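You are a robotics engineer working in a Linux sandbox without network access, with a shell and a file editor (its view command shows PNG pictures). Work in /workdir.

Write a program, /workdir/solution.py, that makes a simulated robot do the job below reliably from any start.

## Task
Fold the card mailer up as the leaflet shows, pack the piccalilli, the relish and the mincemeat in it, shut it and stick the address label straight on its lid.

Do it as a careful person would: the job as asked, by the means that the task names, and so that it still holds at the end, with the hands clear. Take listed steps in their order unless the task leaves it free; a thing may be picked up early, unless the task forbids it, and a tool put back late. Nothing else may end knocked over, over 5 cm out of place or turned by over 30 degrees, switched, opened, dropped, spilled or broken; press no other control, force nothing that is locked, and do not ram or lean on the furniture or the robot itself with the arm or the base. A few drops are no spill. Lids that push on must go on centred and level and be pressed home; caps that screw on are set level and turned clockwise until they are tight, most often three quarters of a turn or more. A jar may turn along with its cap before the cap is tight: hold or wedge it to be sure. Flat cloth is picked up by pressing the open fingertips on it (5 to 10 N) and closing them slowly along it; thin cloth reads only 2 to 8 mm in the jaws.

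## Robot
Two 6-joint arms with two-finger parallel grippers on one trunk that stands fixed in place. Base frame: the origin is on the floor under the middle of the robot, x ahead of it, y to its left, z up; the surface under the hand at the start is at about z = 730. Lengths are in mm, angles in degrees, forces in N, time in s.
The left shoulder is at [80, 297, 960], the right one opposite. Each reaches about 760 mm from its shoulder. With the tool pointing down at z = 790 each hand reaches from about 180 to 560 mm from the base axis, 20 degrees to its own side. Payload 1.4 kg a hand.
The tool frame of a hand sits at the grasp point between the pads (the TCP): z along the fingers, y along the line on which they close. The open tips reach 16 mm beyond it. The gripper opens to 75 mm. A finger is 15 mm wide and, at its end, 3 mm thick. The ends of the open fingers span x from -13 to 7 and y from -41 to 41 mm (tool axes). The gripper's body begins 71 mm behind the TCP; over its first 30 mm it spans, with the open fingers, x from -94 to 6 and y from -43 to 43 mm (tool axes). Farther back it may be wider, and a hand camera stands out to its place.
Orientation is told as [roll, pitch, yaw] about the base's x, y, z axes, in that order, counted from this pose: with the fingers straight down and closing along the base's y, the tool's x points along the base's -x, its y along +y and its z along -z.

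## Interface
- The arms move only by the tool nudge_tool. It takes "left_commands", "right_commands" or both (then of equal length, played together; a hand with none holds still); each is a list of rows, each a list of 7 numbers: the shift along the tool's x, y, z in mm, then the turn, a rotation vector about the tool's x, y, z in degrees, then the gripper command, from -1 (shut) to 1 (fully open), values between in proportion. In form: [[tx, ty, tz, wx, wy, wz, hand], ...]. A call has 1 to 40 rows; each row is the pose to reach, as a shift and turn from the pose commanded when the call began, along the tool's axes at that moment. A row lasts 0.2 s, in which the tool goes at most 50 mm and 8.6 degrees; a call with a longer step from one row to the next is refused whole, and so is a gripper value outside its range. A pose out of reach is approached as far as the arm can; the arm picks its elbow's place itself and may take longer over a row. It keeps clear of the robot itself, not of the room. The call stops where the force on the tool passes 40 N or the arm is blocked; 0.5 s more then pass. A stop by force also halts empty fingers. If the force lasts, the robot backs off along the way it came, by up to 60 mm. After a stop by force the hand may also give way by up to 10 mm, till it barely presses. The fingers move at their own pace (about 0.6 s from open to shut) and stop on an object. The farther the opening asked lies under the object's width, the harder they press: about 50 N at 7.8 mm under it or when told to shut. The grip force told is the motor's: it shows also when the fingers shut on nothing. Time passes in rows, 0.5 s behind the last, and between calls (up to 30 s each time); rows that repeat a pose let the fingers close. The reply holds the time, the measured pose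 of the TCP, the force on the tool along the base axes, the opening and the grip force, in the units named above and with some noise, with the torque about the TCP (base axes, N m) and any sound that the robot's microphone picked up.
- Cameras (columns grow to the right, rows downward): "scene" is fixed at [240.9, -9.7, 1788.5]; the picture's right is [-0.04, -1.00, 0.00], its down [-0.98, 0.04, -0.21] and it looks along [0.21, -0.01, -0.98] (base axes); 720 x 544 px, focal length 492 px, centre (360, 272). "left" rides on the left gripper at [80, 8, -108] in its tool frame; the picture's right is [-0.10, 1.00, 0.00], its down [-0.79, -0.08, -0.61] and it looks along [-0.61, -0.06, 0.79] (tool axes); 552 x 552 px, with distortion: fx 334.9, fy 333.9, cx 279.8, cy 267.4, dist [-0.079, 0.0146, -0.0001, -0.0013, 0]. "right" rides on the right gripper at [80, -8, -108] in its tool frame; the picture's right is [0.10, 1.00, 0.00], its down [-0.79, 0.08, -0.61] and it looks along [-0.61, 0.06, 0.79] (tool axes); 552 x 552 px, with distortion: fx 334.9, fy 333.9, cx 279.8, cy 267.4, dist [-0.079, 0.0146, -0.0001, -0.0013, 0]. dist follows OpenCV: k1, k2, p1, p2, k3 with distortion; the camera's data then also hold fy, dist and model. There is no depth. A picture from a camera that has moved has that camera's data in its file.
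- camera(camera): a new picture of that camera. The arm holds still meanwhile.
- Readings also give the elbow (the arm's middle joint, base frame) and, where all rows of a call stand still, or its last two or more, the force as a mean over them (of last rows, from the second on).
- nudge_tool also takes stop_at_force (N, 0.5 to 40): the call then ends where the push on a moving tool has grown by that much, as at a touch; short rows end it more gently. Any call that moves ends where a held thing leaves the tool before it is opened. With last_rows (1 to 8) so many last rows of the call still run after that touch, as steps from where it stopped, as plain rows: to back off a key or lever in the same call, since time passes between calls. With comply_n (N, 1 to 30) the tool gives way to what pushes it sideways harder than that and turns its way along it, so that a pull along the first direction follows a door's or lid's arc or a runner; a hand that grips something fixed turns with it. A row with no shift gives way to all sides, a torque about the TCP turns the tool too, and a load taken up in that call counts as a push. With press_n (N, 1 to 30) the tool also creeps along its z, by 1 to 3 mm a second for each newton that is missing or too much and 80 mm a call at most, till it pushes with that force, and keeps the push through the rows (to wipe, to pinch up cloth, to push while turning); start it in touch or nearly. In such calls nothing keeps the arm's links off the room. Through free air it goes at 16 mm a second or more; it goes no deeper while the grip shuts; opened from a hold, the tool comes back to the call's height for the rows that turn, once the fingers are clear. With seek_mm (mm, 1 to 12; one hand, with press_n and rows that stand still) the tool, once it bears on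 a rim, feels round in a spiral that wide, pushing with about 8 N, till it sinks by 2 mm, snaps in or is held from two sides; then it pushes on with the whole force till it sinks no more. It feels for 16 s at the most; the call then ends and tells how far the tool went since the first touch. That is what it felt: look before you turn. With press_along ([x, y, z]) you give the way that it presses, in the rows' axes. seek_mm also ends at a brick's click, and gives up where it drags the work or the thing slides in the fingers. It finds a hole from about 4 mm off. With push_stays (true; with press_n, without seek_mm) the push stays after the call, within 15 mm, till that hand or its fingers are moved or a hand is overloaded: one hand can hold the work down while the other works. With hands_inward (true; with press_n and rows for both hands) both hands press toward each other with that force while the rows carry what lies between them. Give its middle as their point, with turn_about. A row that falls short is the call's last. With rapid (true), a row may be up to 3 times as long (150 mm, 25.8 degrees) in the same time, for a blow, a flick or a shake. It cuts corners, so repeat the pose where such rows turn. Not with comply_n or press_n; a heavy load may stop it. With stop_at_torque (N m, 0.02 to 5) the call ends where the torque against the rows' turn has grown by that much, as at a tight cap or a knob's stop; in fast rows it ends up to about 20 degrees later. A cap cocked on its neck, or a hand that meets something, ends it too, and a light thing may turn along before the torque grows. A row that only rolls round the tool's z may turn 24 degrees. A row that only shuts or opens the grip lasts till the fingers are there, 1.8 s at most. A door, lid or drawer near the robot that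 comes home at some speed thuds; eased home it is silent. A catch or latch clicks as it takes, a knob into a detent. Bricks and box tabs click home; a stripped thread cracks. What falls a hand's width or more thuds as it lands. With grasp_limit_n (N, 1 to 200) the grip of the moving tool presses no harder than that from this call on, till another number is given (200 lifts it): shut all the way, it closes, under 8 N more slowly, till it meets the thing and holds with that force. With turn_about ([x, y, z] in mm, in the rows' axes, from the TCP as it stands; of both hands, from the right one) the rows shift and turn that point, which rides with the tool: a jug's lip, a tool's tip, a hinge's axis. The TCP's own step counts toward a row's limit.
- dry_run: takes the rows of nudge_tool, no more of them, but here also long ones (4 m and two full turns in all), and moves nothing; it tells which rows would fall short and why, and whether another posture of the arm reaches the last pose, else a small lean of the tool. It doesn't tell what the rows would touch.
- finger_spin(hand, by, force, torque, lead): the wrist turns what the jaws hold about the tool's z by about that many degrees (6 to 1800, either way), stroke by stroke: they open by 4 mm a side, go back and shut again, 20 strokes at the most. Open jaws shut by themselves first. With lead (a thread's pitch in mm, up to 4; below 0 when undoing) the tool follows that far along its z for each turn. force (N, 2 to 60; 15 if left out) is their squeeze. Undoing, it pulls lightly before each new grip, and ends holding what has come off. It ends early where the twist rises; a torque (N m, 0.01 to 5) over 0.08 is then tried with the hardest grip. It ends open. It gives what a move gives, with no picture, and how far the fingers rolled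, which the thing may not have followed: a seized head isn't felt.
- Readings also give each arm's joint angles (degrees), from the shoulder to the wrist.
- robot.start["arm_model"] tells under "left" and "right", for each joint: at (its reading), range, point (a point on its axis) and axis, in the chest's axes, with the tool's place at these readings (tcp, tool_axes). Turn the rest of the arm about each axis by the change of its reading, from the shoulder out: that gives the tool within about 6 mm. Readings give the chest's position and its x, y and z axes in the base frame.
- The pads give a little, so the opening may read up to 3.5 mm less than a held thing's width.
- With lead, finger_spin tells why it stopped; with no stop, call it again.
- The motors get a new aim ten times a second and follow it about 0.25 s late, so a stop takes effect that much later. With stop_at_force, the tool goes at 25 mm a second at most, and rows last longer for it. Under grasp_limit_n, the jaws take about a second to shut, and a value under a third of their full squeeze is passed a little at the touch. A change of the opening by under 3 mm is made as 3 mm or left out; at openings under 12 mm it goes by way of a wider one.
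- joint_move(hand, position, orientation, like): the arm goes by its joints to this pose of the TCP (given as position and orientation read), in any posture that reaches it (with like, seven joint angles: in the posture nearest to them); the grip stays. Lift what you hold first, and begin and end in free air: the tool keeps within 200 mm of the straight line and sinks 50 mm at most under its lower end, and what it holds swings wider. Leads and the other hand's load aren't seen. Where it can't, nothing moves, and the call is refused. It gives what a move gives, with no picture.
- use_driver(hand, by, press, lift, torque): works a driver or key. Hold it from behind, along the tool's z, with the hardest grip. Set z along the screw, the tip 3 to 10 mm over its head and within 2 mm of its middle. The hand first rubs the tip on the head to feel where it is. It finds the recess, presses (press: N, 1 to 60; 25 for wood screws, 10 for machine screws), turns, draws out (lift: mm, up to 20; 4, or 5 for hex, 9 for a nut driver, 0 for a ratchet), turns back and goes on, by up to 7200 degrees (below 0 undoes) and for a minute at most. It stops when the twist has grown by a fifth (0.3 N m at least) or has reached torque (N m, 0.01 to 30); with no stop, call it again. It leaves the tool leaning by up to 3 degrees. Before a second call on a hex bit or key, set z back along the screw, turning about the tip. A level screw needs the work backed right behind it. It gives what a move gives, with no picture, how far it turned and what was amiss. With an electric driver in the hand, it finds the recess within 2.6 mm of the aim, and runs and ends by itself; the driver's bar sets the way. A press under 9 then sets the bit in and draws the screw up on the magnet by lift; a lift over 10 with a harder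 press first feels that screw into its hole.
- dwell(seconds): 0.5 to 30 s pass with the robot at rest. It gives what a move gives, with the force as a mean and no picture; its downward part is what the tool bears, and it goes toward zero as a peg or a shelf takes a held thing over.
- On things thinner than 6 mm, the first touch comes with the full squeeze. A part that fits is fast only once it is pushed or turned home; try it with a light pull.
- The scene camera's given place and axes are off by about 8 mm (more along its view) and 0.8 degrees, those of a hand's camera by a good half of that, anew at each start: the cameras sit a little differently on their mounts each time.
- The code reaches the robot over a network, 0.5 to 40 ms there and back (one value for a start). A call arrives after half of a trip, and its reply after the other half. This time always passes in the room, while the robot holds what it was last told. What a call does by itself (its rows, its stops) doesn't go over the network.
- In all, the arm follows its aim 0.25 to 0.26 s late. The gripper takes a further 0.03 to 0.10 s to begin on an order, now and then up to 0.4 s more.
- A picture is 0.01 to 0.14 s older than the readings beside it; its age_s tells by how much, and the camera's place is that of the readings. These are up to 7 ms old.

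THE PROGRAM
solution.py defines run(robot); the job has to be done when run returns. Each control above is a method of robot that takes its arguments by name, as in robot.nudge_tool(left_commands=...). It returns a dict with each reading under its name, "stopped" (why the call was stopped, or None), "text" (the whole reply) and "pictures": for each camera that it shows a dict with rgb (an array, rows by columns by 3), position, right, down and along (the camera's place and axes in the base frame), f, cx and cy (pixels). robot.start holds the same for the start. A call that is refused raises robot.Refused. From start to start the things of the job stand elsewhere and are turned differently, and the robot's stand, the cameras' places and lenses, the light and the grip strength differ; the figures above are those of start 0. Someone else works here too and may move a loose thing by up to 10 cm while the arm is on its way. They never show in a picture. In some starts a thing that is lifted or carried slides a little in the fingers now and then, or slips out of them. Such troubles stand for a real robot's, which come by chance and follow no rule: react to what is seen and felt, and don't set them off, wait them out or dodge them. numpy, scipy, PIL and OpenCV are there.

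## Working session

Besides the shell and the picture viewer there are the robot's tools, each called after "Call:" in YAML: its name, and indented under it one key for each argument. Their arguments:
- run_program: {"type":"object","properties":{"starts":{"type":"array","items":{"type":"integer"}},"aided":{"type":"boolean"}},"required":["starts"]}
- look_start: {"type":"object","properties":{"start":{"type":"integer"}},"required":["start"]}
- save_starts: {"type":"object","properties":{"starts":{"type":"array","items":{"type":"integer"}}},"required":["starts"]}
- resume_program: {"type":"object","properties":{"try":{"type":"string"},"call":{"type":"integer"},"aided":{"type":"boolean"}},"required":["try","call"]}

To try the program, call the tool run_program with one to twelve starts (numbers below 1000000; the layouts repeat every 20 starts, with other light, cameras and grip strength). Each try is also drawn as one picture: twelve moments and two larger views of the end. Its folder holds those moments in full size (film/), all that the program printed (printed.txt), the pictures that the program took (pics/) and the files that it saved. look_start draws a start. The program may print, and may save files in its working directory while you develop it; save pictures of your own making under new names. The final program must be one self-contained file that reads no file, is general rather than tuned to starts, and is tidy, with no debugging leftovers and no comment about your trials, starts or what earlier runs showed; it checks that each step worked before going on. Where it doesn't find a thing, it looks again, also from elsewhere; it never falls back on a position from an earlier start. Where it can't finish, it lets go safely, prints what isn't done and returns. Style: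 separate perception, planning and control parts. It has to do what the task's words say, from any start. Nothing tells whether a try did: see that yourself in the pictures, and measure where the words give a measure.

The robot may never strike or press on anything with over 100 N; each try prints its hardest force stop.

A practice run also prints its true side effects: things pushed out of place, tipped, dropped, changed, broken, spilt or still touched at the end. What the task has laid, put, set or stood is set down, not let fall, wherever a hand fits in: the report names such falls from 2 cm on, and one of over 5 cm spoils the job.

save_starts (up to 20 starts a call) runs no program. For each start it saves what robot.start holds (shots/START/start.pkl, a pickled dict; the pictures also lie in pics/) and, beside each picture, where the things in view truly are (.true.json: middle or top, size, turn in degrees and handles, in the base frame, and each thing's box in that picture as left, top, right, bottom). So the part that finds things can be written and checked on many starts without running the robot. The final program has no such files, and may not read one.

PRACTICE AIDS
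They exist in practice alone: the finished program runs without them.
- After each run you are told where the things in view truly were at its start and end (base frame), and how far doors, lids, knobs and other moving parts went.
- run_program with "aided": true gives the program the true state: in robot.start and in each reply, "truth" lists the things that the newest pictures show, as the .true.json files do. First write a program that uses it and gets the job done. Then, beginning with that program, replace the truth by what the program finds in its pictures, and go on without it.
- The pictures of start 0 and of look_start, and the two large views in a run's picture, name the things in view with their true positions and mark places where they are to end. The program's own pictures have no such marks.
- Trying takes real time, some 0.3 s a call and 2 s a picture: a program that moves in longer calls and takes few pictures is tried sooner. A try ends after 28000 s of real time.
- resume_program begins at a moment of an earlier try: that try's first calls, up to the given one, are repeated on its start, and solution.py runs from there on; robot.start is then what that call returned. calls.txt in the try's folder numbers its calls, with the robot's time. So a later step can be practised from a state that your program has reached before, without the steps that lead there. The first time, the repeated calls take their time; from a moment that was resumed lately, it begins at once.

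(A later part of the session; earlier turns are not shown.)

```bash
cd /workdir && sed -n 520,930p src/e_job.py
```

```text
        """Squeezes the rolled wall shut and strokes it downward, till its tab clicks into the floor."""
        rig = self.rig
        for _ in range(3):
            pinch = shifted(tool, self.drift(rig.other(arm)))
            rig.move(arm, pinch, width=0, rest=5, grasp_limit_n=200)
            trace(self, arm, "squeeze")
            rig.grip(arm, width)
            if rig.clicks == clicks:
                rig.drive(arm, [shifted(pinch, 20 * Z), pinch] * 2, [3 * Z, -4 * Z] * 2, 5, rest=2)
                trace(self, arm, "rub")
            if rig.clicks > clicks:
                break

    def fold_side(self, side):
        """Folds a side wall while the other hand holds the mailer by the front wall, or by the other side wall."""
        arm, holder = self.rig.arms[side], self.rig.arms[other_side(side)]
        mailer, last = self.mailer.bent({"front wall": 90}), is_locked(self.mailer, holder.hand)
        place = packing_place(self.board) if last else work_place(self.board, mailer)
        there = mailer.moved(clear_of_jars(place, self.jars.values(), arm.side))
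        strokes, self.last_roll = self.side_strokes(side, there), (side, self.rig.clicks)
        self.roll_side_wall(side, strokes, self.bring(holder, there, strokes, ["side" if last else "front"], 6))
        if last:
            self.go(arm, watch_pose(arm, self.mailer.moved(place)), 75)
            self.idle.add(arm)
            self.carry(holder, place)
        self.put_down(holder)
        self.observe(side_angles(side, 90, 180))

    def lean_back(self, angle, expected):
        """Pushes the upright lid back, out of the hands' way. The back wall leans with it unless a side wall holds it."""
        arm, holder, touches = self.right, self.left, lid_back(self.mailer, angle)
        spots = ("base", (-22, -8), (20, 45)) if held_square(self.mailer) else ("left outer wall", (-20, 0), (160, 180))
        hold, (tools,) = self.plan_hold([self.stroke(arm, touches)], pressing(self.mailer, *spots, 14))
        self.hold(holder, hold, 14)
        self.go(arm, drawn_back(tools[0], 30), 0)
        self.sweep(arm, touches, tools)
        self.set_crease(arm, 2)
        self.back_off(arm, tools[-2:0:-1])
        self.let_go(holder)
        self.observe(expected)

    # ------------------------------------------------------------------ the jars

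    def places(self):
        """Where the blank lies, and will lie while it is folded."""
        shapes = (self.mailer.bent(angles) for angles in ({}, {"back wall": 45}, {"front wall": 90, "back wall": 90}))
        return [self.mailer.place] + [work_place(self.board, shape) for shape in shapes]

    def jar_moves(self, arm, name, goal):
        jar = self.jars.pop(name)
        room = self.room()
        self.jars[name] = jar
        pick, place, cost = jar_transfer(arm, jar, goal, room)
        trace_plan(arm, cost, [pick, place])
        return pick, place, cost

    def take_jar(self, arm, name, pick):
        """Grips a jar and lifts it a little; returns by how much it sits off the grasp point, in the tool's axes."""
        rig, planned = self.rig, self.jars[name]
        arm.tip = 0 * Z
        self.go(arm, drawn_back(pick, 65), 64)
        rig.settle(arm, 2)
        standing, view = planned[2, 2] > 0.7 and planned[2, 3] < CARD_Z + 20, rig.look(arm)
        lost = standing and self.see_jar([view], name, worst=25) == np.inf
        moved = apply(self.jars.get(name, planned), JAR_GRIP) - apply(planned, JAR_GRIP)
        sight = unit(planned[:3, 3] - view.pose[:3, 3])
        off = (moved - sight * (moved @ sight)) * (1, 1, 0)
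        if lost or np.linalg.norm(moved) > 22 or np.linalg.norm(off) > 14:
            raise Trouble(f"the {name} is no longer where it was")
        pick = shifted(pick, off)
        rig.creep(arm, [drawn_back(pick, 40), drawn_back(pick, 18), pick])
        rig.grip(arm, 0, grasp_limit_n=30)
        trace(self, arm, "gripped")
        off = -arm.miss @ pick[:3, :3] * (1, 0, 1)
        self.carried = (arm, pick, {name: self.jars.pop(name, planned)})
        rig.move(arm, shifted(pick, (BOARD_Z + 18 - min(planned[2, 3], BOARD_Z)) * Z), step=8)
        self.check_held(arm, name)
        if arm.width < 39.3 and name not in self.upset:
            self.upset.add(name)
            raise Trouble(f"the {name} is gripped by its ends")
        return off

    def check_held(self, arm, name):
        if arm.width < 30:
            self.carried, self.jars[name] = None, pose(None, (*self.rig.last_stop(arm)[:2], BOARD_Z))
            self.upset.add(name)
            raise Trouble(f"the {name} is not in the hand")

    def set_jar_down(self, arm, place):
        self.rig.drive(arm, [place], [-3 * Z], 6, rest=3)
        trace(self, arm, "set")
        self.rig.grip(arm, 52, grasp_limit_n=200)
        self.carried = None
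        self.back_off(arm, [shifted(place, 40 * Z), drawn_back(shifted(place, 40 * Z), 30)])

    def put_back(self, arm, pick, jar):
        try:
            self.go(arm, shifted(pick, 16 * Z), 42, 33)
        except Trouble:
            self.rig.move(arm, shifted(arm.wanted, 40 * Z), shifted(pick, 70 * Z), shifted(pick, 16 * Z))
        self.jars.update(jar)
        self.set_jar_down(arm, pick)

    def move_aside(self, name):
        self.locate(name)
        self.stand_elsewhere(name)

    def stand_elsewhere(self, name):
        arm = self.nearer_arm(self.jars[name][:3, 3])
        goal = free_spot(arm, self.jars[name], self.board, self.places(), self.things())
        pick, place, cost = self.jar_moves(arm, name, goal)
        if not np.isfinite(cost):
            raise Trouble(f"the {name} is out of reach")
        place = place @ pose(None, -self.take_jar(arm, name, pick))
        self.go(arm, shifted(place, 16 * Z), 42, 33)
        self.check_held(arm, name)
        self.set_jar_down(arm, place)
        self.jars[name] = goal
        self.idle.add(arm)
        self.see_jar([self.rig.look(arm)], name)

    def pack(self, name):
        for each in self.upset & set(self.mailer.contents):
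            self.jars[each] = self.mailer.place @ pose(None, (*self.mailer.contents[each], 0))
            self.locate(each)
            if each in self.jars:
                return
        self.locate(name)
        if name not in self.jars:
            return
        rig, arm, mailer = self.rig, self.nearer_arm(self.jars[name][:3, 3]), self.mailer
        goal = mailer.place @ pose(None, jar_slot(name, mailer.contents))
        pick, place, cost = self.jar_moves(arm, name, goal)
        if cost > 60 or self.jars[name][2, 2] < 0.7 or over_edge(self.board, self.jars[name][:3, 3]):
            return self.stand_elsewhere(name)
        self.make_room(arm, place, shifted(place, OVER_WALL))
        place = place @ pose(None, -self.take_jar(arm, name, pick))
        beside = shifted(place, mailer.direction("base", Y) * (arm.side * 140 - JAR_SLOTS[name][1]))
        if abs(apply(inverse(mailer.place), arm.at)[1]) > 200:
            self.go(arm, shifted(beside, 24 * Z), 42, 33)
            self.check_held(arm, name)
            rig.move(arm, shifted(beside, OVER_WALL), shifted(place, OVER_WALL))
        else:
            self.go(arm, shifted(place, OVER_WALL), 42, 33)
        rig.settle(arm)
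        self.check_held(arm, name)
        rig.creep(arm, [shifted(place, height * Z) for height in (76, 60, 45, 28, 12)])
        self.check_held(arm, name)
        if arm.at[2] - place[2, 3] > 26:
            self.back_off(arm, [shifted(place, OVER_WALL)])
            self.observe(arms=[rig.other(arm)])
            self.upset |= set(mailer.contents)
            raise Trouble(f"the {name} meets something on its way down")
        self.set_jar_down(arm, place)
        self.jars[name], view = goal, rig.look(arm)
        for each in [name, *mailer.contents]:
            self.see_jar([view], each, worst=12)
        self.upset |= {name, *mailer.contents} & set(self.jars)
        self.observe()

    # ------------------------------------------------------------------ shutting

    def twist(self, arm, tools):
        """Grips a flap, folds it through these poses, and lets it go half way back."""
        rig = self.rig
        arm.tip = fingertip(0, 0)
        self.go(arm, drawn_back(tools[0], 45), 48)
        rig.move(arm, tools[0], step=12)
        rig.settle(arm, 2)
        rig.grip(arm, 0)
        trace(self, arm, "gripped")
        rig.drive(arm, tools[1:], np.zeros((len(tools) - 1, 3)), rest=4)
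        trace(self, arm, "twisted")
        self.back_off(arm, tools[-2:1:-1])
        self.release(arm, 30, 45)
        trace(self, arm, "off")

    def fold_wing(self, side):
        arm, name = self.rig.arms[side], side + " lid wing"
        holder = self.rig.other(arm)
        there = self.mailer.moved(packing_place(self.board, -42) if side == "left" else SHUTTING_PLACE)
        strokes = [self.stroke(arm, *wing_plough(there, side), upright=0, turning=6)]
        if there.angles[name] < 40:
            shapes = [there.bent({name: angle}) for angle in np.linspace(max(there.angles[name], 16), 114, 6)]
            strokes.append(Twist(arm, name, there, shapes, self.things()))
        paths = self.bring(holder, there, strokes, ["front", "side"], 14)
        self.carry(holder, there.place, 14)
        self.observe(arms=[arm])
        tools, *twisting = [[self.mailer.frames["lid"] @ inverse(there.frames["lid"]) @ tool for tool in path] for path in paths]
        if twisting:
            self.twist(arm, *twisting)
            self.mailer = self.mailer.bent({name: 58})
        self.go(arm, drawn_back(tools[0], 15), 36)
        self.sweep(arm, strokes[0].touches, tools)
        self.rig.move(arm, shifted(tools[-1], self.mailer.direction("lid", -4 * Z)), width=22, rest=4)
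        self.set_crease(arm, 3)
        self.rig.move(arm, shifted(arm.wanted, self.mailer.direction("lid", 15 * Z)), width=70, step=5, rest=1)
        self.release(arm, 70, 85)
        trace(self, arm, "off")
        self.put_down(holder)
        self.observe({name: 90})

    def fold_tuck(self):
        arm, holder, mailer = self.right, self.left, self.mailer
        shapes = [mailer.bent({"lid": lid, "tuck flap": tuck})
                  for lid, tuck in np.linspace((mailer.angles["lid"], max(mailer.angles["tuck flap"], 16)), (-42, 108), 6)]
        hold, (tools,) = self.plan_hold([Twist(arm, "tuck flap", mailer, shapes, self.things())], by_rim(mailer, "left", 14))
        self.hold(holder, hold, 14)
        self.twist(arm, tools)
        self.let_go(holder)
        self.observe({"tuck flap": 57})

    def open_lid(self):
        """Swings a lid back that has not gone in."""
        arm, holder, touches = self.right, self.left, opening_stroke(self.mailer, -1)
        hold, (tools,) = self.plan_hold([self.stroke(arm, touches, turning=30)], by_rim(self.mailer, "left", 16))
        self.go(arm, drawn_back(tools[0], 50), 60)
        self.hold(holder, hold, 16)
        self.sweep(arm, touches, tools)
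        self.set_crease(arm, 3)
        self.back_off(arm, tools[-2:-5:-1] + [drawn_back(tools[-4], 55)])
        self.let_go(holder)
        self.observe({"lid": -20})

    def shut(self):
        arm, holder, mailer = self.right, self.left, self.mailer
        stroke = self.stroke(arm, *shutting_stroke(mailer, -20, 1), turning=22)
        hold, (tools,) = self.plan_hold([stroke], by_rim(mailer, "left", 16))
        touches, last, across = stroke.touches, -len(SHUTTING), mailer.direction("base", Y)
        self.go(arm, shifted(tools[0], 30 * Z), 36)
        self.hold(holder, hold, 16)
        self.reach(arm, touches[:1], tools[:1])
        self.rig.settle(arm, 2)
        for touch, tool in zip(touches[1:last], tools[1:last]):
            self.sweep(arm, [touch], [shifted(tool, across * np.clip((arm.at - touch.point) @ across, -8, 8))])
        for touch, tool in zip(touches[last:], tools[last:]):
            self.reach(arm, [touch], [tool], 6)
            trace(self, arm, " down")
        self.rig.drive(arm, tools[-1:], [-14 * Z], rest=4)
        self.set_crease(arm, 5)
        self.let_go(arm)
        self.let_go(holder)
        self.observe({"lid": 90, "tuck flap": 90})

    # ------------------------------------------------------------------ the label

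    def take_label(self):
        rig, arm = self.rig, self.right
        if not (self.see_label([self.look_down(arm, self.label[:3, 3], 230)]) or self.see_label(self.look_everywhere())):
            raise Trouble("the label is not on its feeder")
        grasp, back = shifted(self.label @ LABEL_GRASP, 4 * Z), self.label[:3, :3] @ -heading(LABEL_HEADING)
        arm.tip = fingertip(0, 0)
        self.go(arm, shifted(grasp, 50 * back), 44)
        rig.settle(arm)
        rig.creep(arm, [shifted(grasp, far * back) for far in (30, 14, 0)])
        trace(self, arm, "at")
        rig.grip(arm, 0)
        rig.move(arm, shifted(grasp, vec(-5, 0, 45)), step=5)
        trace(self, arm, "got")

    def stick_label(self):
        """One hand lays the label on the lid; the other holds it there while the first draws out from under it."""
        rig, arm, helper, mailer = self.rig, self.right, self.left, self.mailer
        laid = mailer.place @ pose(None, LABEL_SPOT) @ inverse(LABEL_SLIDE) @ LABEL_GRASP
        axes = mailer.place[:3, :3] @ tool_axes(-70, 25, -70)
        presses = [pose(axes, apply(mailer.place, LABEL_SPOT + (x, y, 2)) - axes @ fingertip(0, 0))
                   for x, y in ((18, 25), (0, 0), (-18, -28), (18, -28), (-18, 28))]
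        if self.tries["stick the label on"] > 1 and self.see_stuck_label():
            return
        self.take_label()
        self.go(arm, shifted(laid, 50 * Z), 0, 40)
        rig.settle(arm)
        for _ in range(2):
            skew = self.see_held_label(self.watch([helper]))
            if abs(skew) < 1.2:
                break
            laid = about(mailer.point("base", *LABEL_SPOT), Z, -skew) @ laid
            rig.move(arm, shifted(laid, 50 * Z))
        rig.move(arm, shifted(laid, 5 * Z), step=4)
        rig.grip(arm, 8)
        self.hold(helper, presses[0], 8)
        rig.move(arm, shifted(arm.wanted, mailer.direction("base", 6 * Z - 34 * heading(30))), step=3)
        self.stow(arm)
        for tool in presses[1:]:
            rig.drive(helper, [helper.wanted, shifted(helper.wanted, 10 * Z), shifted(tool, 10 * Z), tool, tool],
                      [0 * Z] * 4 + [-10 * Z], rest=3)
        self.let_go(helper)
        self.observe()
        if not self.see_stuck_label():
            raise Trouble("the label is not on the lid")

    def see_stuck_label(self):
        top = self.mailer.point("base", *LABEL_SPOT)
        label = find_label(self.watch([self.left]) + [self.look_down(self.right, top, 260)], top[2])
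        if label is None or np.linalg.norm(label[:3, 3] - top) > 60:
            return False
        self.label = label
        trace_note("label", untwist(inverse(self.mailer.place) @ label).round(1))
        return True

    def see_held_label(self, views):
        skew = held_skew(views[0], self.right.pose @ LABEL_IN_HAND, self.mailer)
        if skew is None:
            raise Trouble("the label is not in the hand")
        trace_note("skew", skew)
        return skew - LABEL_SKEW

    # ------------------------------------------------------------------ the order of the steps

    def wall_steps(self):
        """The steps that raise the front and back walls."""
        mailer, tries, place = self.mailer, self.tries, work_place(self.board, self.mailer)
        front, back = mailer.angles["front wall"], mailer.angles["back wall"]
        deeper = tries["fold the back wall"] < 3 and not (tries["lean the back wall"] or tries["fold the right ears"])
        steps = [(f"move the {name} aside", back < 25 and in_the_way(jar[:3, 3], self.places()), self.move_aside, name)
                 for name, jar in self.jars.items()]
        return steps + [
            ("push the blank", front < 6 and mailer.place[0, 3] < NEAREST_X, self.push_blank),
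            ("raise the front edge", front < 6, self.raise_front_edge),
            ("raise the lid", back < 25, self.raise_lid),
            ("fold the front wall", front < (62 if back < 62 else 50), self.fold_front_wall),
            ("draw the blank", back < 62 and astray(mailer.place, place, 1 + tries["draw the blank"] / 3), self.draw_mailer, place),
            ("fold the back wall", back < (86 if deeper else 58), self.fold_back_wall)]

    def side_steps(self):
        """The steps that close the tray's sides. A rolled wall whose tab has not clicked is pressed home again."""
        mailer, back = self.mailer, self.mailer.angles["back wall"]
        rolls = {side: self.tries[f"fold the {side} wall"] for side in ("right", "left")}
        loose = [side for side in rolls if not is_locked(mailer, side)]
        silent = [side for side in rolls if side not in loose and self.last_roll == (side, self.rig.clicks) and rolls[side] < 4]
        righted = self.last_step == "right the back wall"
        upright_lid = len(loose) < 2 and not silent and abs(mailer.angles["lid"]) <= 15
        crowded = back > 85 and not self.tries["fold the right ears"] and self.tries["lean the back wall"] < 3
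        steps = [("lean the back wall", crowded, self.lean_back, -36, {"back wall": 76})]
        steps += [(f"fold the {side} ears", self.open_ears(side), self.fold_ears, side) for side in loose]
        steps += [("right the back wall", back < 76 if righted else back < 87 or silent and loose, self.right_back_wall),
                  ("lean the lid back", upright_lid and self.jars, self.lean_back, -60, {"lid": -28})]
        return steps + [(f"fold the {side} wall", True, self.fold_side, side) for side in silent + sorted(loose, key=rolls.get)]

    def steps(self):
        """What is still to be done, in its order: the name and the action of each step."""
        mailer, angle, packing = self.mailer, self.mailer.angles, packing_place(self.board)
        shut = angle["lid"] > 82
        steps = self.wall_steps() + self.side_steps()
        steps += [("open the lid again", not shut and angle["lid"] > 15 and not is_tucked(mailer), self.open_lid),
                  ("put the tray in place", self.jars and astray(mailer.place, packing, 3), self.draw_mailer, packing)]
        steps += [(f"pack the {name}", name not in mailer.contents, self.pack, name) for name in JARS]
        steps += [(f"fold the {side} wing", not shut and angle[side + " lid wing"] < 80, self.fold_wing, side) for side in SIDES]
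        steps += [("fold the tuck flap", not shut and angle["tuck flap"] < 44, self.fold_tuck),
                  ("shut the lid", not shut, self.shut),
                  ("stick the label on", np.linalg.norm((self.label - mailer.place)[:2, 3]) > 100, self.stick_label)]
        return [(name, partial(*action)) for name, needed, *action in steps if needed]

    def retreat(self):
        """Puts back a jar that is being carried, lets go of the card and takes both hands off it."""
        for arm in {self.left, self.right} - self.idle:
            try:
                if self.carried and self.carried[0] is arm:
                    self.put_back(*self.carried)
                else:
                    self.back_off(arm, [arm.wanted])
                    self.release(arm, 0, 45)
            except Exception as trouble:
                print(f"Could not draw back: {trouble}.")

    def work(self):
        """Does the first step that is still to be done, and again, till none is left or one keeps failing."""
        unsure = False
        while self.steps():
            name, action = self.steps()[0]
            self.tries[name] += 1
            if self.tries[name] > 12:
                return
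            try:
                if unsure:
                    unsure = False
                    self.observe()
                else:
                    trace_step(self, name)
                    self.last_step = name
                    action()
            except Exception as trouble:
                trace_error(trouble)
                print(f"Could not {name}: {trouble}.")
                self.retreat()
                unsure = True

    def withdraw(self):
        for arm in (self.left, self.right):
            try:
                self.stow(arm)
            except Exception as trouble:
                print(f"Could not stow a hand: {trouble}.")


def run(robot):
    job = Job(robot)
    try:
        job.survey()
        job.explore()
    except Exception as trouble:
        print(f"Nothing is done: {trouble}.")
        return
    job.work()
    job.withdraw()
    left = [name for name, _ in job.steps()]
    print("Not done: " + "; ".join(left) + "." if left else "The mailer is folded, packed, shut and labelled.")
```

```bash
cd /workdir && sed -n 1,420p src/d_plan.py
```

```text
# ======================================================================
# Planning
# ======================================================================

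PLATFORM = Block(np.eye(4), (-200, 162), (-425, 425), (796, 856))
WRIST = vec(-44, 0, -150)
FINGER_SECTIONS = np.array([(16, -8, 7, 3.2), (4, -11, 7, 4), (-8, -16, 7, 6.5), (-20, -22, 7, 10), (-32, -32, 6, 14),
                            (-44, -48, 5, 19), (-56, -72, 4, 25), (-70, -86, 2, 28)], float)
BODY = np.array([[(-94, -43, -101), (6, 43, -71)], [(-74, -30, -196), (-14, 30, -101)],
                 [(70, -21, -134), (105, 21, -101)], [(0, -9, -124), (72, 9, -110)]], np.float32)


def hand_blocks(tool, width):
    blocks = [Block(tool, *box.T) for box in BODY]
    for side in (-1, 1):
        for (z0, *_), (z1, x0, x1, thick) in zip(FINGER_SECTIONS[[0, 2, 4]], FINGER_SECTIONS[[1, 3, 6]]):
            blocks.append(Block(tool, (x0, x1), (side * width / 2, side * (width / 2 + thick)), (z0, z1 - 12)))
    return blocks


def finger_points(width):
    return np.array([(x, side * (width / 2 + y), z) for z, x0, x1, thick in FINGER_SECTIONS
                     for x in (x0, x1) for y in (0, thick) for side in (-1, 1)])


BODY_POINTS = np.vstack([block.edges(24) for block in hand_blocks(np.eye(4), 0)[:4]])


@lru_cache(None)
def hand_points(width):
    return np.vstack([finger_points(width), BODY_POINTS])


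def platform_gap(tool, width=75.0):
    """How far the hand stays from the platform that carries the arms."""
    points = apply(tool, hand_points(width))
    gaps = PLATFORM.distance(points)
    return np.where(gaps > 0, gaps, points[:, 0] - PLATFORM.frame[0, 3] - PLATFORM.half[0]).min()


def off_platform(tool, width, gap):
    return shifted(tool, max(gap - platform_gap(tool, width), 0) * X)


def box_distance(points, low, high):
    total = 0
    for p, a, b in zip(points, low, high):
        total = total + np.square(np.maximum(np.maximum(a - p, p - b), 0))
    return np.sqrt(total)


def room_wanted(z):
    """The clearance that a part of the hand should keep: none at the fingertips."""
    return np.clip(0.14 * (6 - z), 0, 12)


def hand_gaps(tools, width, cloud):
    """For each tool pose, by how much the fingers, and the hand's body, clear these points."""
    turns, places = tools[:, :3, :3].astype(np.float32), tools[:, :3, 3].astype(np.float32)
    near = cloud[np.linalg.norm(cloud - places.mean(0), axis=1) < 235 + np.ptp(places, axis=0).max()]
    if not len(near):
        return np.full((2, len(tools)), 99.0)
    x, y, z = np.moveaxis((near.astype(np.float32) - places[:, None]) @ turns, -1, 0)
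    y = np.abs(y)
    depth, low_x, _, thick = FINGER_SECTIONS[::-1].T
    outside = np.stack([np.maximum(np.interp(z, depth, low_x) - x, x - 7) * 0.9,
                        np.maximum(width / 2 - y, y - width / 2 - np.interp(z, depth, thick)),
                        np.maximum(z - 16, -71 - z)])
    gap = np.linalg.norm(np.maximum(outside, 0), axis=0) + np.minimum(outside.max(0), 0)
    return (gap - room_wanted(z)).min(1), np.min([box_distance((x, y, z), *ends).min(1) for ends in BODY], 0)


def ball_gaps(balls, points, radii=0.0):
    """For each set of an arm's balls, by how much it clears these points or balls."""
    squares = (np.sum(balls ** 2, -1)[..., None] + np.sum(points ** 2, -1)[..., None, :]
               - 2 * balls @ np.swapaxes(points, -1, -2))
    apart = np.sqrt(np.abs(squares))
    return (apart - Kinematics.RADII[:, None] - radii).min((1, 2))


def spread(tools, width):
    return hand_points(width) @ tools[:, :3, :3].transpose(0, 2, 1) + tools[:, None, :3, 3]


def arms_margin(arm, tools, width, other):
    """For each tool pose, by how much the arm clears the other arm."""
    balls, points, found = arm.kin.forearm(tools), spread(tools, width), []
    for theirs, hand in zip(other.arm.kin.forearm(other.tools), spread(other.tools, other.width)):
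        tips, body = hand_gaps(tools, width, hand)
        found += [tips - 6, body - 15, ball_gaps(balls, hand) - 21, ball_gaps(theirs[None], points) - 21,
                  ball_gaps(balls, theirs, Kinematics.RADII) - 22]
    return np.min(found, 0)


class Room:
    """What a hand has to keep clear of: the mailer in one or more shapes, and points on other things."""

    def __init__(self, mailers, things, without=()):
        cloud = np.vstack([mailer.cloud(without) for mailer in mailers] + [things])
        self.cloud = cloud[np.unique(np.round(cloud / 6), axis=0, return_index=True)[1]]
        self.sheets = list({(name, frame.round(1).tobytes()): (PANELS[name], inverse(frame))
                            for mailer in mailers for name, frame in mailer.frames.items() if name not in without}.values())

    def pierced(self, tools, width):
        """For each tool pose, whether a finger's shank goes through the card."""
        lines = np.array([[(x0, side * (width / 2 + 2), 6), (x1, side * (width / 2 + 6), -70)]
                          for side in (-1, 1) for x0, x1 in ((4, 2), (-7, -50))])
        found = np.zeros((len(tools), len(lines)), bool)
        for panel, back in self.sheets:
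            local = back @ tools
            a, b = np.einsum("nij,lkj->knli", local[:, :3, :3], lines) + local[:, None, :3, 3] + Z * THICK / 2
            through = a[..., 2] * b[..., 2] < 0
            a, b = a[through], b[through]
            found[through] |= panel.covers(a + (b - a) * a[:, 2:] / (a - b)[:, 2:])
        return found.any(1)


def margins(arm, tools, width, room, other=None):
    """For each tool pose, by how much the fingers, and the rest of the arm, clear all things."""
    depths, points, balls = hand_points(width)[:, 2], spread(tools, width), arm.kin.forearm(tools)
    above = points[..., 2] - BOARD_Z - room_wanted(depths)
    fingers, body = hand_gaps(tools, width, room.cloud)
    fingers = np.minimum(fingers, above[:, depths > -60].min(1)) - 8 * room.pierced(tools, width)
    rest = [body - 12, above[:, depths <= -60].min(1), PLATFORM.distance(points).min(1) - 8,
            (PLATFORM.distance(balls) - Kinematics.RADII).min(1) - 14, ball_gaps(balls, room.cloud[::5]) - 16]
    if other is not None:
        rest.append(arms_margin(arm, tools, width, other))
    return np.array([fingers, np.min(rest, 0)])


def nearness(margin):
    return np.where(margin < -8, np.inf, 0.1 * np.maximum(10 - margin, 0) ** 2)


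def strain(arm, tools, width, room, push=0 * Z, care=0.0):
    """What speaks against each tool pose: nearness to things and to the joints' limits."""
    slack = arm.cal.slack(arm.kin.solve(tools))
    cost = np.where(slack < 1.5, np.inf, 0.05 * np.maximum(20 - slack, 0) ** 2 + 15 * np.maximum(4 - slack, 0))
    able = np.flatnonzero(np.isfinite(cost))
    for part in np.array_split(able, len(able) // 100 + 1) if len(able) else ():
        fingers, rest = margins(arm, tools[part], width, room)
        rest = np.minimum(rest, PLATFORM.distance(spread(arm.straining(tools[part], push)[1], width)).min(1) - 12)
        cost[part] += 1.5 * np.maximum(care - fingers, 0) ** 2 + nearness(rest)
    return cost


def drawn_back(tool, by):
    return tool @ pose(None, -by * Z)


def postures(spins, leans, headings):
    """All these ways of holding the hand."""
    return np.array([tool_axes(spin, lean, toward) for spin in spins for lean in leans
                     for toward in (headings if lean else headings[:1])])


def lean_of(turns):
    return np.degrees(np.arccos(np.clip(-turns[..., 2, 2], -1, 1)))


def fingertip(width, finger, depth=0.0):
    """The middle of one finger (1 or -1), or of both together (0), so far back from its end, in the tool's frame."""
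    return vec(0, finger * (width / 2 + 1.6), 16 - depth)


Stance = namedtuple("Stance", "arm tools width")
Touch = namedtuple("Touch", "point into mailer push width finger depth liking", defaults=(0 * Z, 0.0, 0, 0.0, None))


def tip_first(finger, into, beyond=0 * Z, most=0.0):
    """A liking for postures in which a finger meets a face with its end: its shank leans away from the face, or out
    beyond its edge."""
    def cost(turns):
        dx, dy, dz = (into @ turns).T
        back = np.maximum(finger * dy, 0) if finger else np.abs(dy)
        bulge = 0.39 * np.maximum(-dx, 0) + 0.23 * back - dz + 0.3 * np.minimum(turns[:, :, 2] @ beyond, 0)
        return np.where(bulge <= most, 50 * np.maximum(bulge + 0.15 - most, 0) ** 2, np.inf)
    return cost


def touching(turns, touch):
    """The tool poses, with these axes, in which the finger bears on a point, pushing along a direction."""
    into = np.asarray(touch.into, float)
    reach = np.abs(into @ turns) @ vec(7.5, 1.6 if touch.finger else 3.2 + touch.width / 2, 0)
    tools = np.tile(np.eye(4), (len(turns), 1, 1))
    tools[:, :3, :3] = turns
    tools[:, :3, 3] = touch.point - reach[:, None] * into - turns @ fingertip(touch.width, touch.finger, touch.depth)
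    return tools


class Stroke:
    """The ways in which a hand can go through a row of touches, turning by so much at most from one to the next."""

    def __init__(self, arm, touches, turns, things, upright=0.002, turning=35):
        self.arm, self.touches, self.turning = arm, touches, turning
        self.options = []
        for touch in touches:
            cost = upright * lean_of(turns) ** 2 + (touch.liking(turns) if touch.liking else 0)
            tools, cost = touching(turns, touch)[np.isfinite(cost)], cost[np.isfinite(cost)]
            room = Room([touch.mailer], things)
            cost = cost + strain(arm, tools, touch.width, room, touch.push)
            if touch is touches[0]:
                cost = cost + 0.3 * strain(arm, drawn_back(tools, 40), touch.width, room)
            best = np.argsort(cost)[:min(160, np.isfinite(cost).sum())]
            if not len(best):
                raise Trouble(f"the {arm.hand} hand has no room at {np.round(touch.point)}")
            self.options.append((tools[best], cost[best]))

    def best(self, other=None):
        """The best tool pose for each touch, beside the other arm, and their cost."""
        total, came_from, before = None, [], None
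        for touch, (tools, cost) in zip(self.touches, self.options):
            if other is not None:
                cost = cost + nearness(np.minimum(*(arms_margin(self.arm, poses, touch.width, other)
                                                    for poses in self.arm.straining(tools, touch.push))))
            if before is not None:
                trace = np.einsum("aij,bij->ab", before[:, :3, :3], tools[:, :3, :3])
                between = np.degrees(np.arccos(np.clip((trace - 1) / 2, -1, 1)))
                ways = total[:, None] + np.where(between <= self.turning, 0.004 * between ** 2, np.inf)
                came_from.append(ways.argmin(0))
                cost = cost + ways.min(0)
            total, before = cost, tools
        chosen = [int(total.argmin())]
        for step in came_from[::-1]:
            chosen.append(step[chosen[-1]])
        return [tools[i] for (tools, _), i in zip(self.options, chosen[::-1])], total.min() / math.sqrt(len(chosen))


Holds = namedtuple("Holds", "tools prices force width")


def pressing(mailer, name, xs, ys, force):
    """Ways of holding a panel down with the fingertips, at a price that grows away from the mailer's middle."""
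    spots = [(x, y) for x in xs for y in ys]
    tools = np.concatenate([touching(HOLDING, Touch(mailer.point(name, x, y, 0), -Z, None)) for x, y in spots])
    prices = np.repeat([0.003 * (x * x + (abs(y) - min(np.abs(ys))) ** 2) for x, y in spots], len(HOLDING))
    return Holds(tools, prices + 0.012 * lean_of(tools[:, :3, :3]) ** 2, force, 0.0)


def by_walls(mailer, side, walls, force):
    """Ways of gripping upright walls from above: the front wall toward a side, or that side's wall."""
    s = SIDES[side]
    spots = {"front": [(X, -51.5, s * y) for y in (24, 36, 48, 60)], "side": [(Y, x, s * 87.3) for x in (-28, -16, -4)]}
    tools = np.concatenate([touching(gripping(mailer.direction("base", normal), -Z, range(-48, 49, 8)),
                                     Touch(mailer.point("base", x, y, 19), 0 * Z, None))
                            for wall in walls for normal, x, y in spots[wall]])
    return Holds(tools, 0.004 * lean_of(tools[:, :3, :3]) ** 2, force, 16.0 if "side" in walls else 8.0)


def holding_poses(arm, holds, room, count=14):
    """Good and unlike poses among the holds, with their costs."""
    tools = holds.tools
    cost = holds.prices + strain(arm, shifted(tools, 3 * Z), holds.width, room, -holds.force * Z)
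    wrists, found = tools[:, :3, :3] @ WRIST + tools[:, :3, 3], []
    while len(found) < count and cost.min() < 150:
        best = (cost - 0.03 * len(found) * arm.side * wrists[:, 1]).argmin()
        found.append((tools[best], cost[best]))
        cost[(np.linalg.norm(wrists - wrists[best], axis=1) < 30) & (tools[:, :3, 0] @ tools[best, :3, 0] > 0.6)] = np.inf
    return found


def plan_route(arm, goal, width, room, other, load=0.0):
    """Poses that lead through free air to the goal: the shortest way through a web of poses around its two ends."""
    start, pace = arm.wanted, vec(2, 2, 1.5, 1, 1, 0.7)
    ends = np.array([start, goal])

    def gaps(path):
        fingers, rest = margins(arm, path, width, room, other)
        if load:
            places = path[:, :3, 3]
            nearest = np.minimum(np.linalg.norm(places[:, None] - room.cloud, axis=2).min(1), places[:, 2] - BOARD_Z + 8)
            fingers = np.minimum(fingers, nearest - load)
        return np.array([fingers, rest])

    at_ends = gaps(ends)
    rng = np.random.default_rng(0)
    web = [start, goal, park_pose(arm)]
    web += [shifted(end @ pose(None, -back * Z), up * Z) for end in ends for back in (0, 25, 60) for up in (1, 30, 80)]
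    for _ in range(260):
        aside = vec(rng.uniform(-110, 40), arm.side * rng.uniform(-30, 170), rng.uniform(0, 220)) * rng.uniform(0.1, 1)
        between = blend(start, goal, np.clip(rng.uniform(-0.6, 1.6), 0, 1))
        web.append(shifted(between @ twist(np.r_[0, 0, -rng.uniform(0, 50), rng.normal(0, 8, 3)]), aside))
    angles = arm.kin.solve(np.array(web))
    angles = np.vstack([angles[:2], angles[2:][arm.cal.slack(angles[2:]) > 3]])

    def sampled(a, b, step):
        return arm.kin.forward(np.linspace(a, b, int(np.abs((b - a) * pace).max() / step) + 2)[1:])

    def clear(path, wanted):
        far = np.linalg.norm(path[:, None, :3, 3] - ends[:, :3, 3], axis=2)
        least = np.minimum((at_ends[:, None] - 2 + min(0.01 * wanted[0], 0.14) * far).min(2), wanted[:, None])
        return np.all(gaps(path) >= least, 0)

    for wanted in (vec(28, 20), vec(14, 6), vec(6, 0), vec(2, -5)):
        nodes = angles[clear(arm.kin.forward(angles), wanted)]
        lengths = np.linalg.norm((nodes[:, None] - nodes) * pace, axis=2) + 3
        checked = np.zeros(lengths.shape, bool)
        for tried in range(260):
            totals, before = dijkstra(lengths ** (1 + tried / 150), indices=1, return_predecessors=True)
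            if not np.isfinite(totals[0]):
                break
            path, i = [], 0
            while i != 1:
                j = before[i]
                if not (checked[i, j] or all(clear(sampled(nodes[i], nodes[j], step), wanted).all() for step in (14, 2))):
                    lengths[i, j] = lengths[j, i] = 0
                    break
                checked[i, j] = True
                path, i = path + list(sampled(nodes[i], nodes[j], 5)), j
            else:
                return path
    raise Trouble(f"the {arm.hand} hand finds no free way to {np.round(goal[:3, 3])}")


def bearing(arm, point):
    return math.degrees(math.atan2(point[1] - arm.kin.base[1], point[0] - arm.kin.base[0]))


def park_pose(arm):
    return pose(tool_axes(arm.side * 45, 10, arm.side * 45), (270, arm.side * 510, 950))


def viewpoint(aim, distance, toward, slope):
    """The tool pose from which the hand's camera looks along a heading, and so steeply down, at a point."""
    axes = tool_axes(toward, 71 - slope, toward)
    return pose(axes, aim - axes @ (distance * unit((-0.33, 0, 0.94)) + vec(80, 0, -108)))


def watch_pose(arm, mailer):
    x, z = (60, 10) if mailer.angles["back wall"] < 25 else (0, 25) if mailer.angles["lid"] > 80 else (30, 55)
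    y = 0 if is_locked(mailer, arm.hand) else 35 * arm.side
    return viewpoint(mailer.point("base", x, y, z), 360, -68 * arm.side, 46)


def view_from_above(arm, aim, distance, room, headings):
    """A handy pose from which to look at a point, from farther off if need be."""
    ways = [(farther, toward, slope) for farther in (0, 70, 150) for toward in headings for slope in (35, 45, 55, 65)]
    tools = np.array([viewpoint(aim, distance + farther, toward, slope) for farther, toward, slope in ways])
    cost = strain(arm, tools, 75.0, room, care=20) + np.array(ways) @ (0.1, 0, -0.2) + 5 * tools[:, 0, 0]
    return tools[cost.argmin()] if np.isfinite(cost.min()) else arm.wanted


def work_place(board, mailer):
    """Where the blank should lie for the next fold: as near to what suits the arms as the board allows."""
    x, half = board.frame[0, 3], board.half[0]
    front = 130 if mailer.angles["front wall"] < 60 else 58
    back = 222 if mailer.angles["back wall"] < 25 else 164
    x = np.clip(355, x - half + front, x + half - back)
    return flat_pose(x, -5 - 1.6 * max(x - 390, 0), 0, CARD_Z)


def packing_place(board, y=0.0):
    return flat_pose(max(370, board.frame[0, 3] - board.half[0] + 58), y, 0, CARD_Z)


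def clear_of_jars(place, jars, side):
    """This place of the mailer, moved away from the jars that would hinder a hand at one side of it."""
    spots = [apply(inverse(place), jar[:3, 3]) for jar in jars]
    nearest = min([side * y for x, y, _ in spots if abs(x + 20) < 130 and side * y > 0], default=999)
    return shifted(place, -side * np.clip(320 - nearest, 0, 120) * Y)


NEAREST_X = 327.0
SHUTTING_PLACE = flat_pose(385, 45, 0, CARD_Z)


def astray(place, wanted, slack=1.0):
    x, y, *_, yaw = untwist(inverse(wanted) @ place) / slack
    return not (-8 < x < 14 and abs(y) < 20 and abs(yaw) < 5)


def in_the_way(points, places):
    """Whether jars at these points hinder the folding of a blank that lies at one of these places."""
    x, y, _ = np.moveaxis([apply(inverse(place), points) for place in places], -1, 0)
    return np.any((x < 280) & (np.abs(y) < np.where(x < 120, 243, 185)), 0)


def beyond_edge(board, points):
    return (np.abs(apply(inverse(board.frame), points)) - board.half)[..., :2].max(-1)


def over_edge(board, points):
    """Whether jars at these points may stand askew over the board's edge."""
    return np.abs(beyond_edge(board, points) - 4) < 26


def free_spot(arm, jar, board, places, things):
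    """A place near a jar, on the board or just beside one of its ends, that is handy for the arm and out of the way."""
    (a, b, top) = board.half
    spots = apply(board.frame, lift(np.mgrid[45 - a:a - 35:10, -b - 55:b + 60:10].reshape(2, -1).T, top))
    spots[beyond_edge(board, spots) > 0, 2] = TABLE_Z
    spots = spots[np.abs(beyond_edge(board, spots) - 4) > 38]
    spots = spots[~in_the_way(spots, [shifted(place, side * 15 * Y) for place in places for side in (-1, 1)])]
    gaps = np.linalg.norm(spots[:, None, :2] - things[::3, :2], axis=2).min(1)
    x, y, _ = apply(inverse(places[-1]), spots).T
    reach = np.linalg.norm(spots[:, :2] - arm.kin.base[:2], axis=1)
    cost = (np.linalg.norm(spots - jar[:3, 3], axis=1) + np.maximum(75 - gaps, 0) ** 2 + 150 * ((x < 135) & (np.abs(y) < 320))
            + 5 * np.maximum(np.abs(reach - 370) - 90, 0) + 250 * (spots[:, 2] < BOARD_Z - 4))
    return pose(None, spots[cost.argmin()])


def survey_poses(arm, blank):
    """Varied poses from which the hand's camera sees the blank."""
    rng = np.random.default_rng(0)
    poses = []
    for _ in range(4000):
        aim = apply(blank, np.r_[rng.uniform(-10, 70), rng.uniform(-50, 50), 0])
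        way = bearing(arm, aim)
        axes = tool_axes(way + rng.uniform(-105, 105), rng.uniform(0, 50), way + rng.uniform(-110, 110))
        sight = axes @ unit((-0.38, 0, 0.92))
        tool = pose(axes, aim - sight * rng.uniform(190, 300) - axes @ vec(80, 0, -108))
        if (sight[2] < -0.65 and arm.cal.slack(arm.kin.solve(tool)) > 5 and platform_gap(tool) > 25
                and apply(tool, hand_points(75))[:, 2].min() > BOARD_Z + 65):
            poses.append(tool)
    angles = np.array([arm.kin.solve(t) for t in poses]) / (15, 20, 25, 30, 25, 50)
    chosen = [int(np.linalg.norm(angles - np.median(angles, 0), axis=1).argmin())]
    while len(chosen) < min(14, len(poses)):
        chosen.append(int(np.linalg.norm(angles[:, None] - angles[chosen], axis=2).min(1).argmax()))
```

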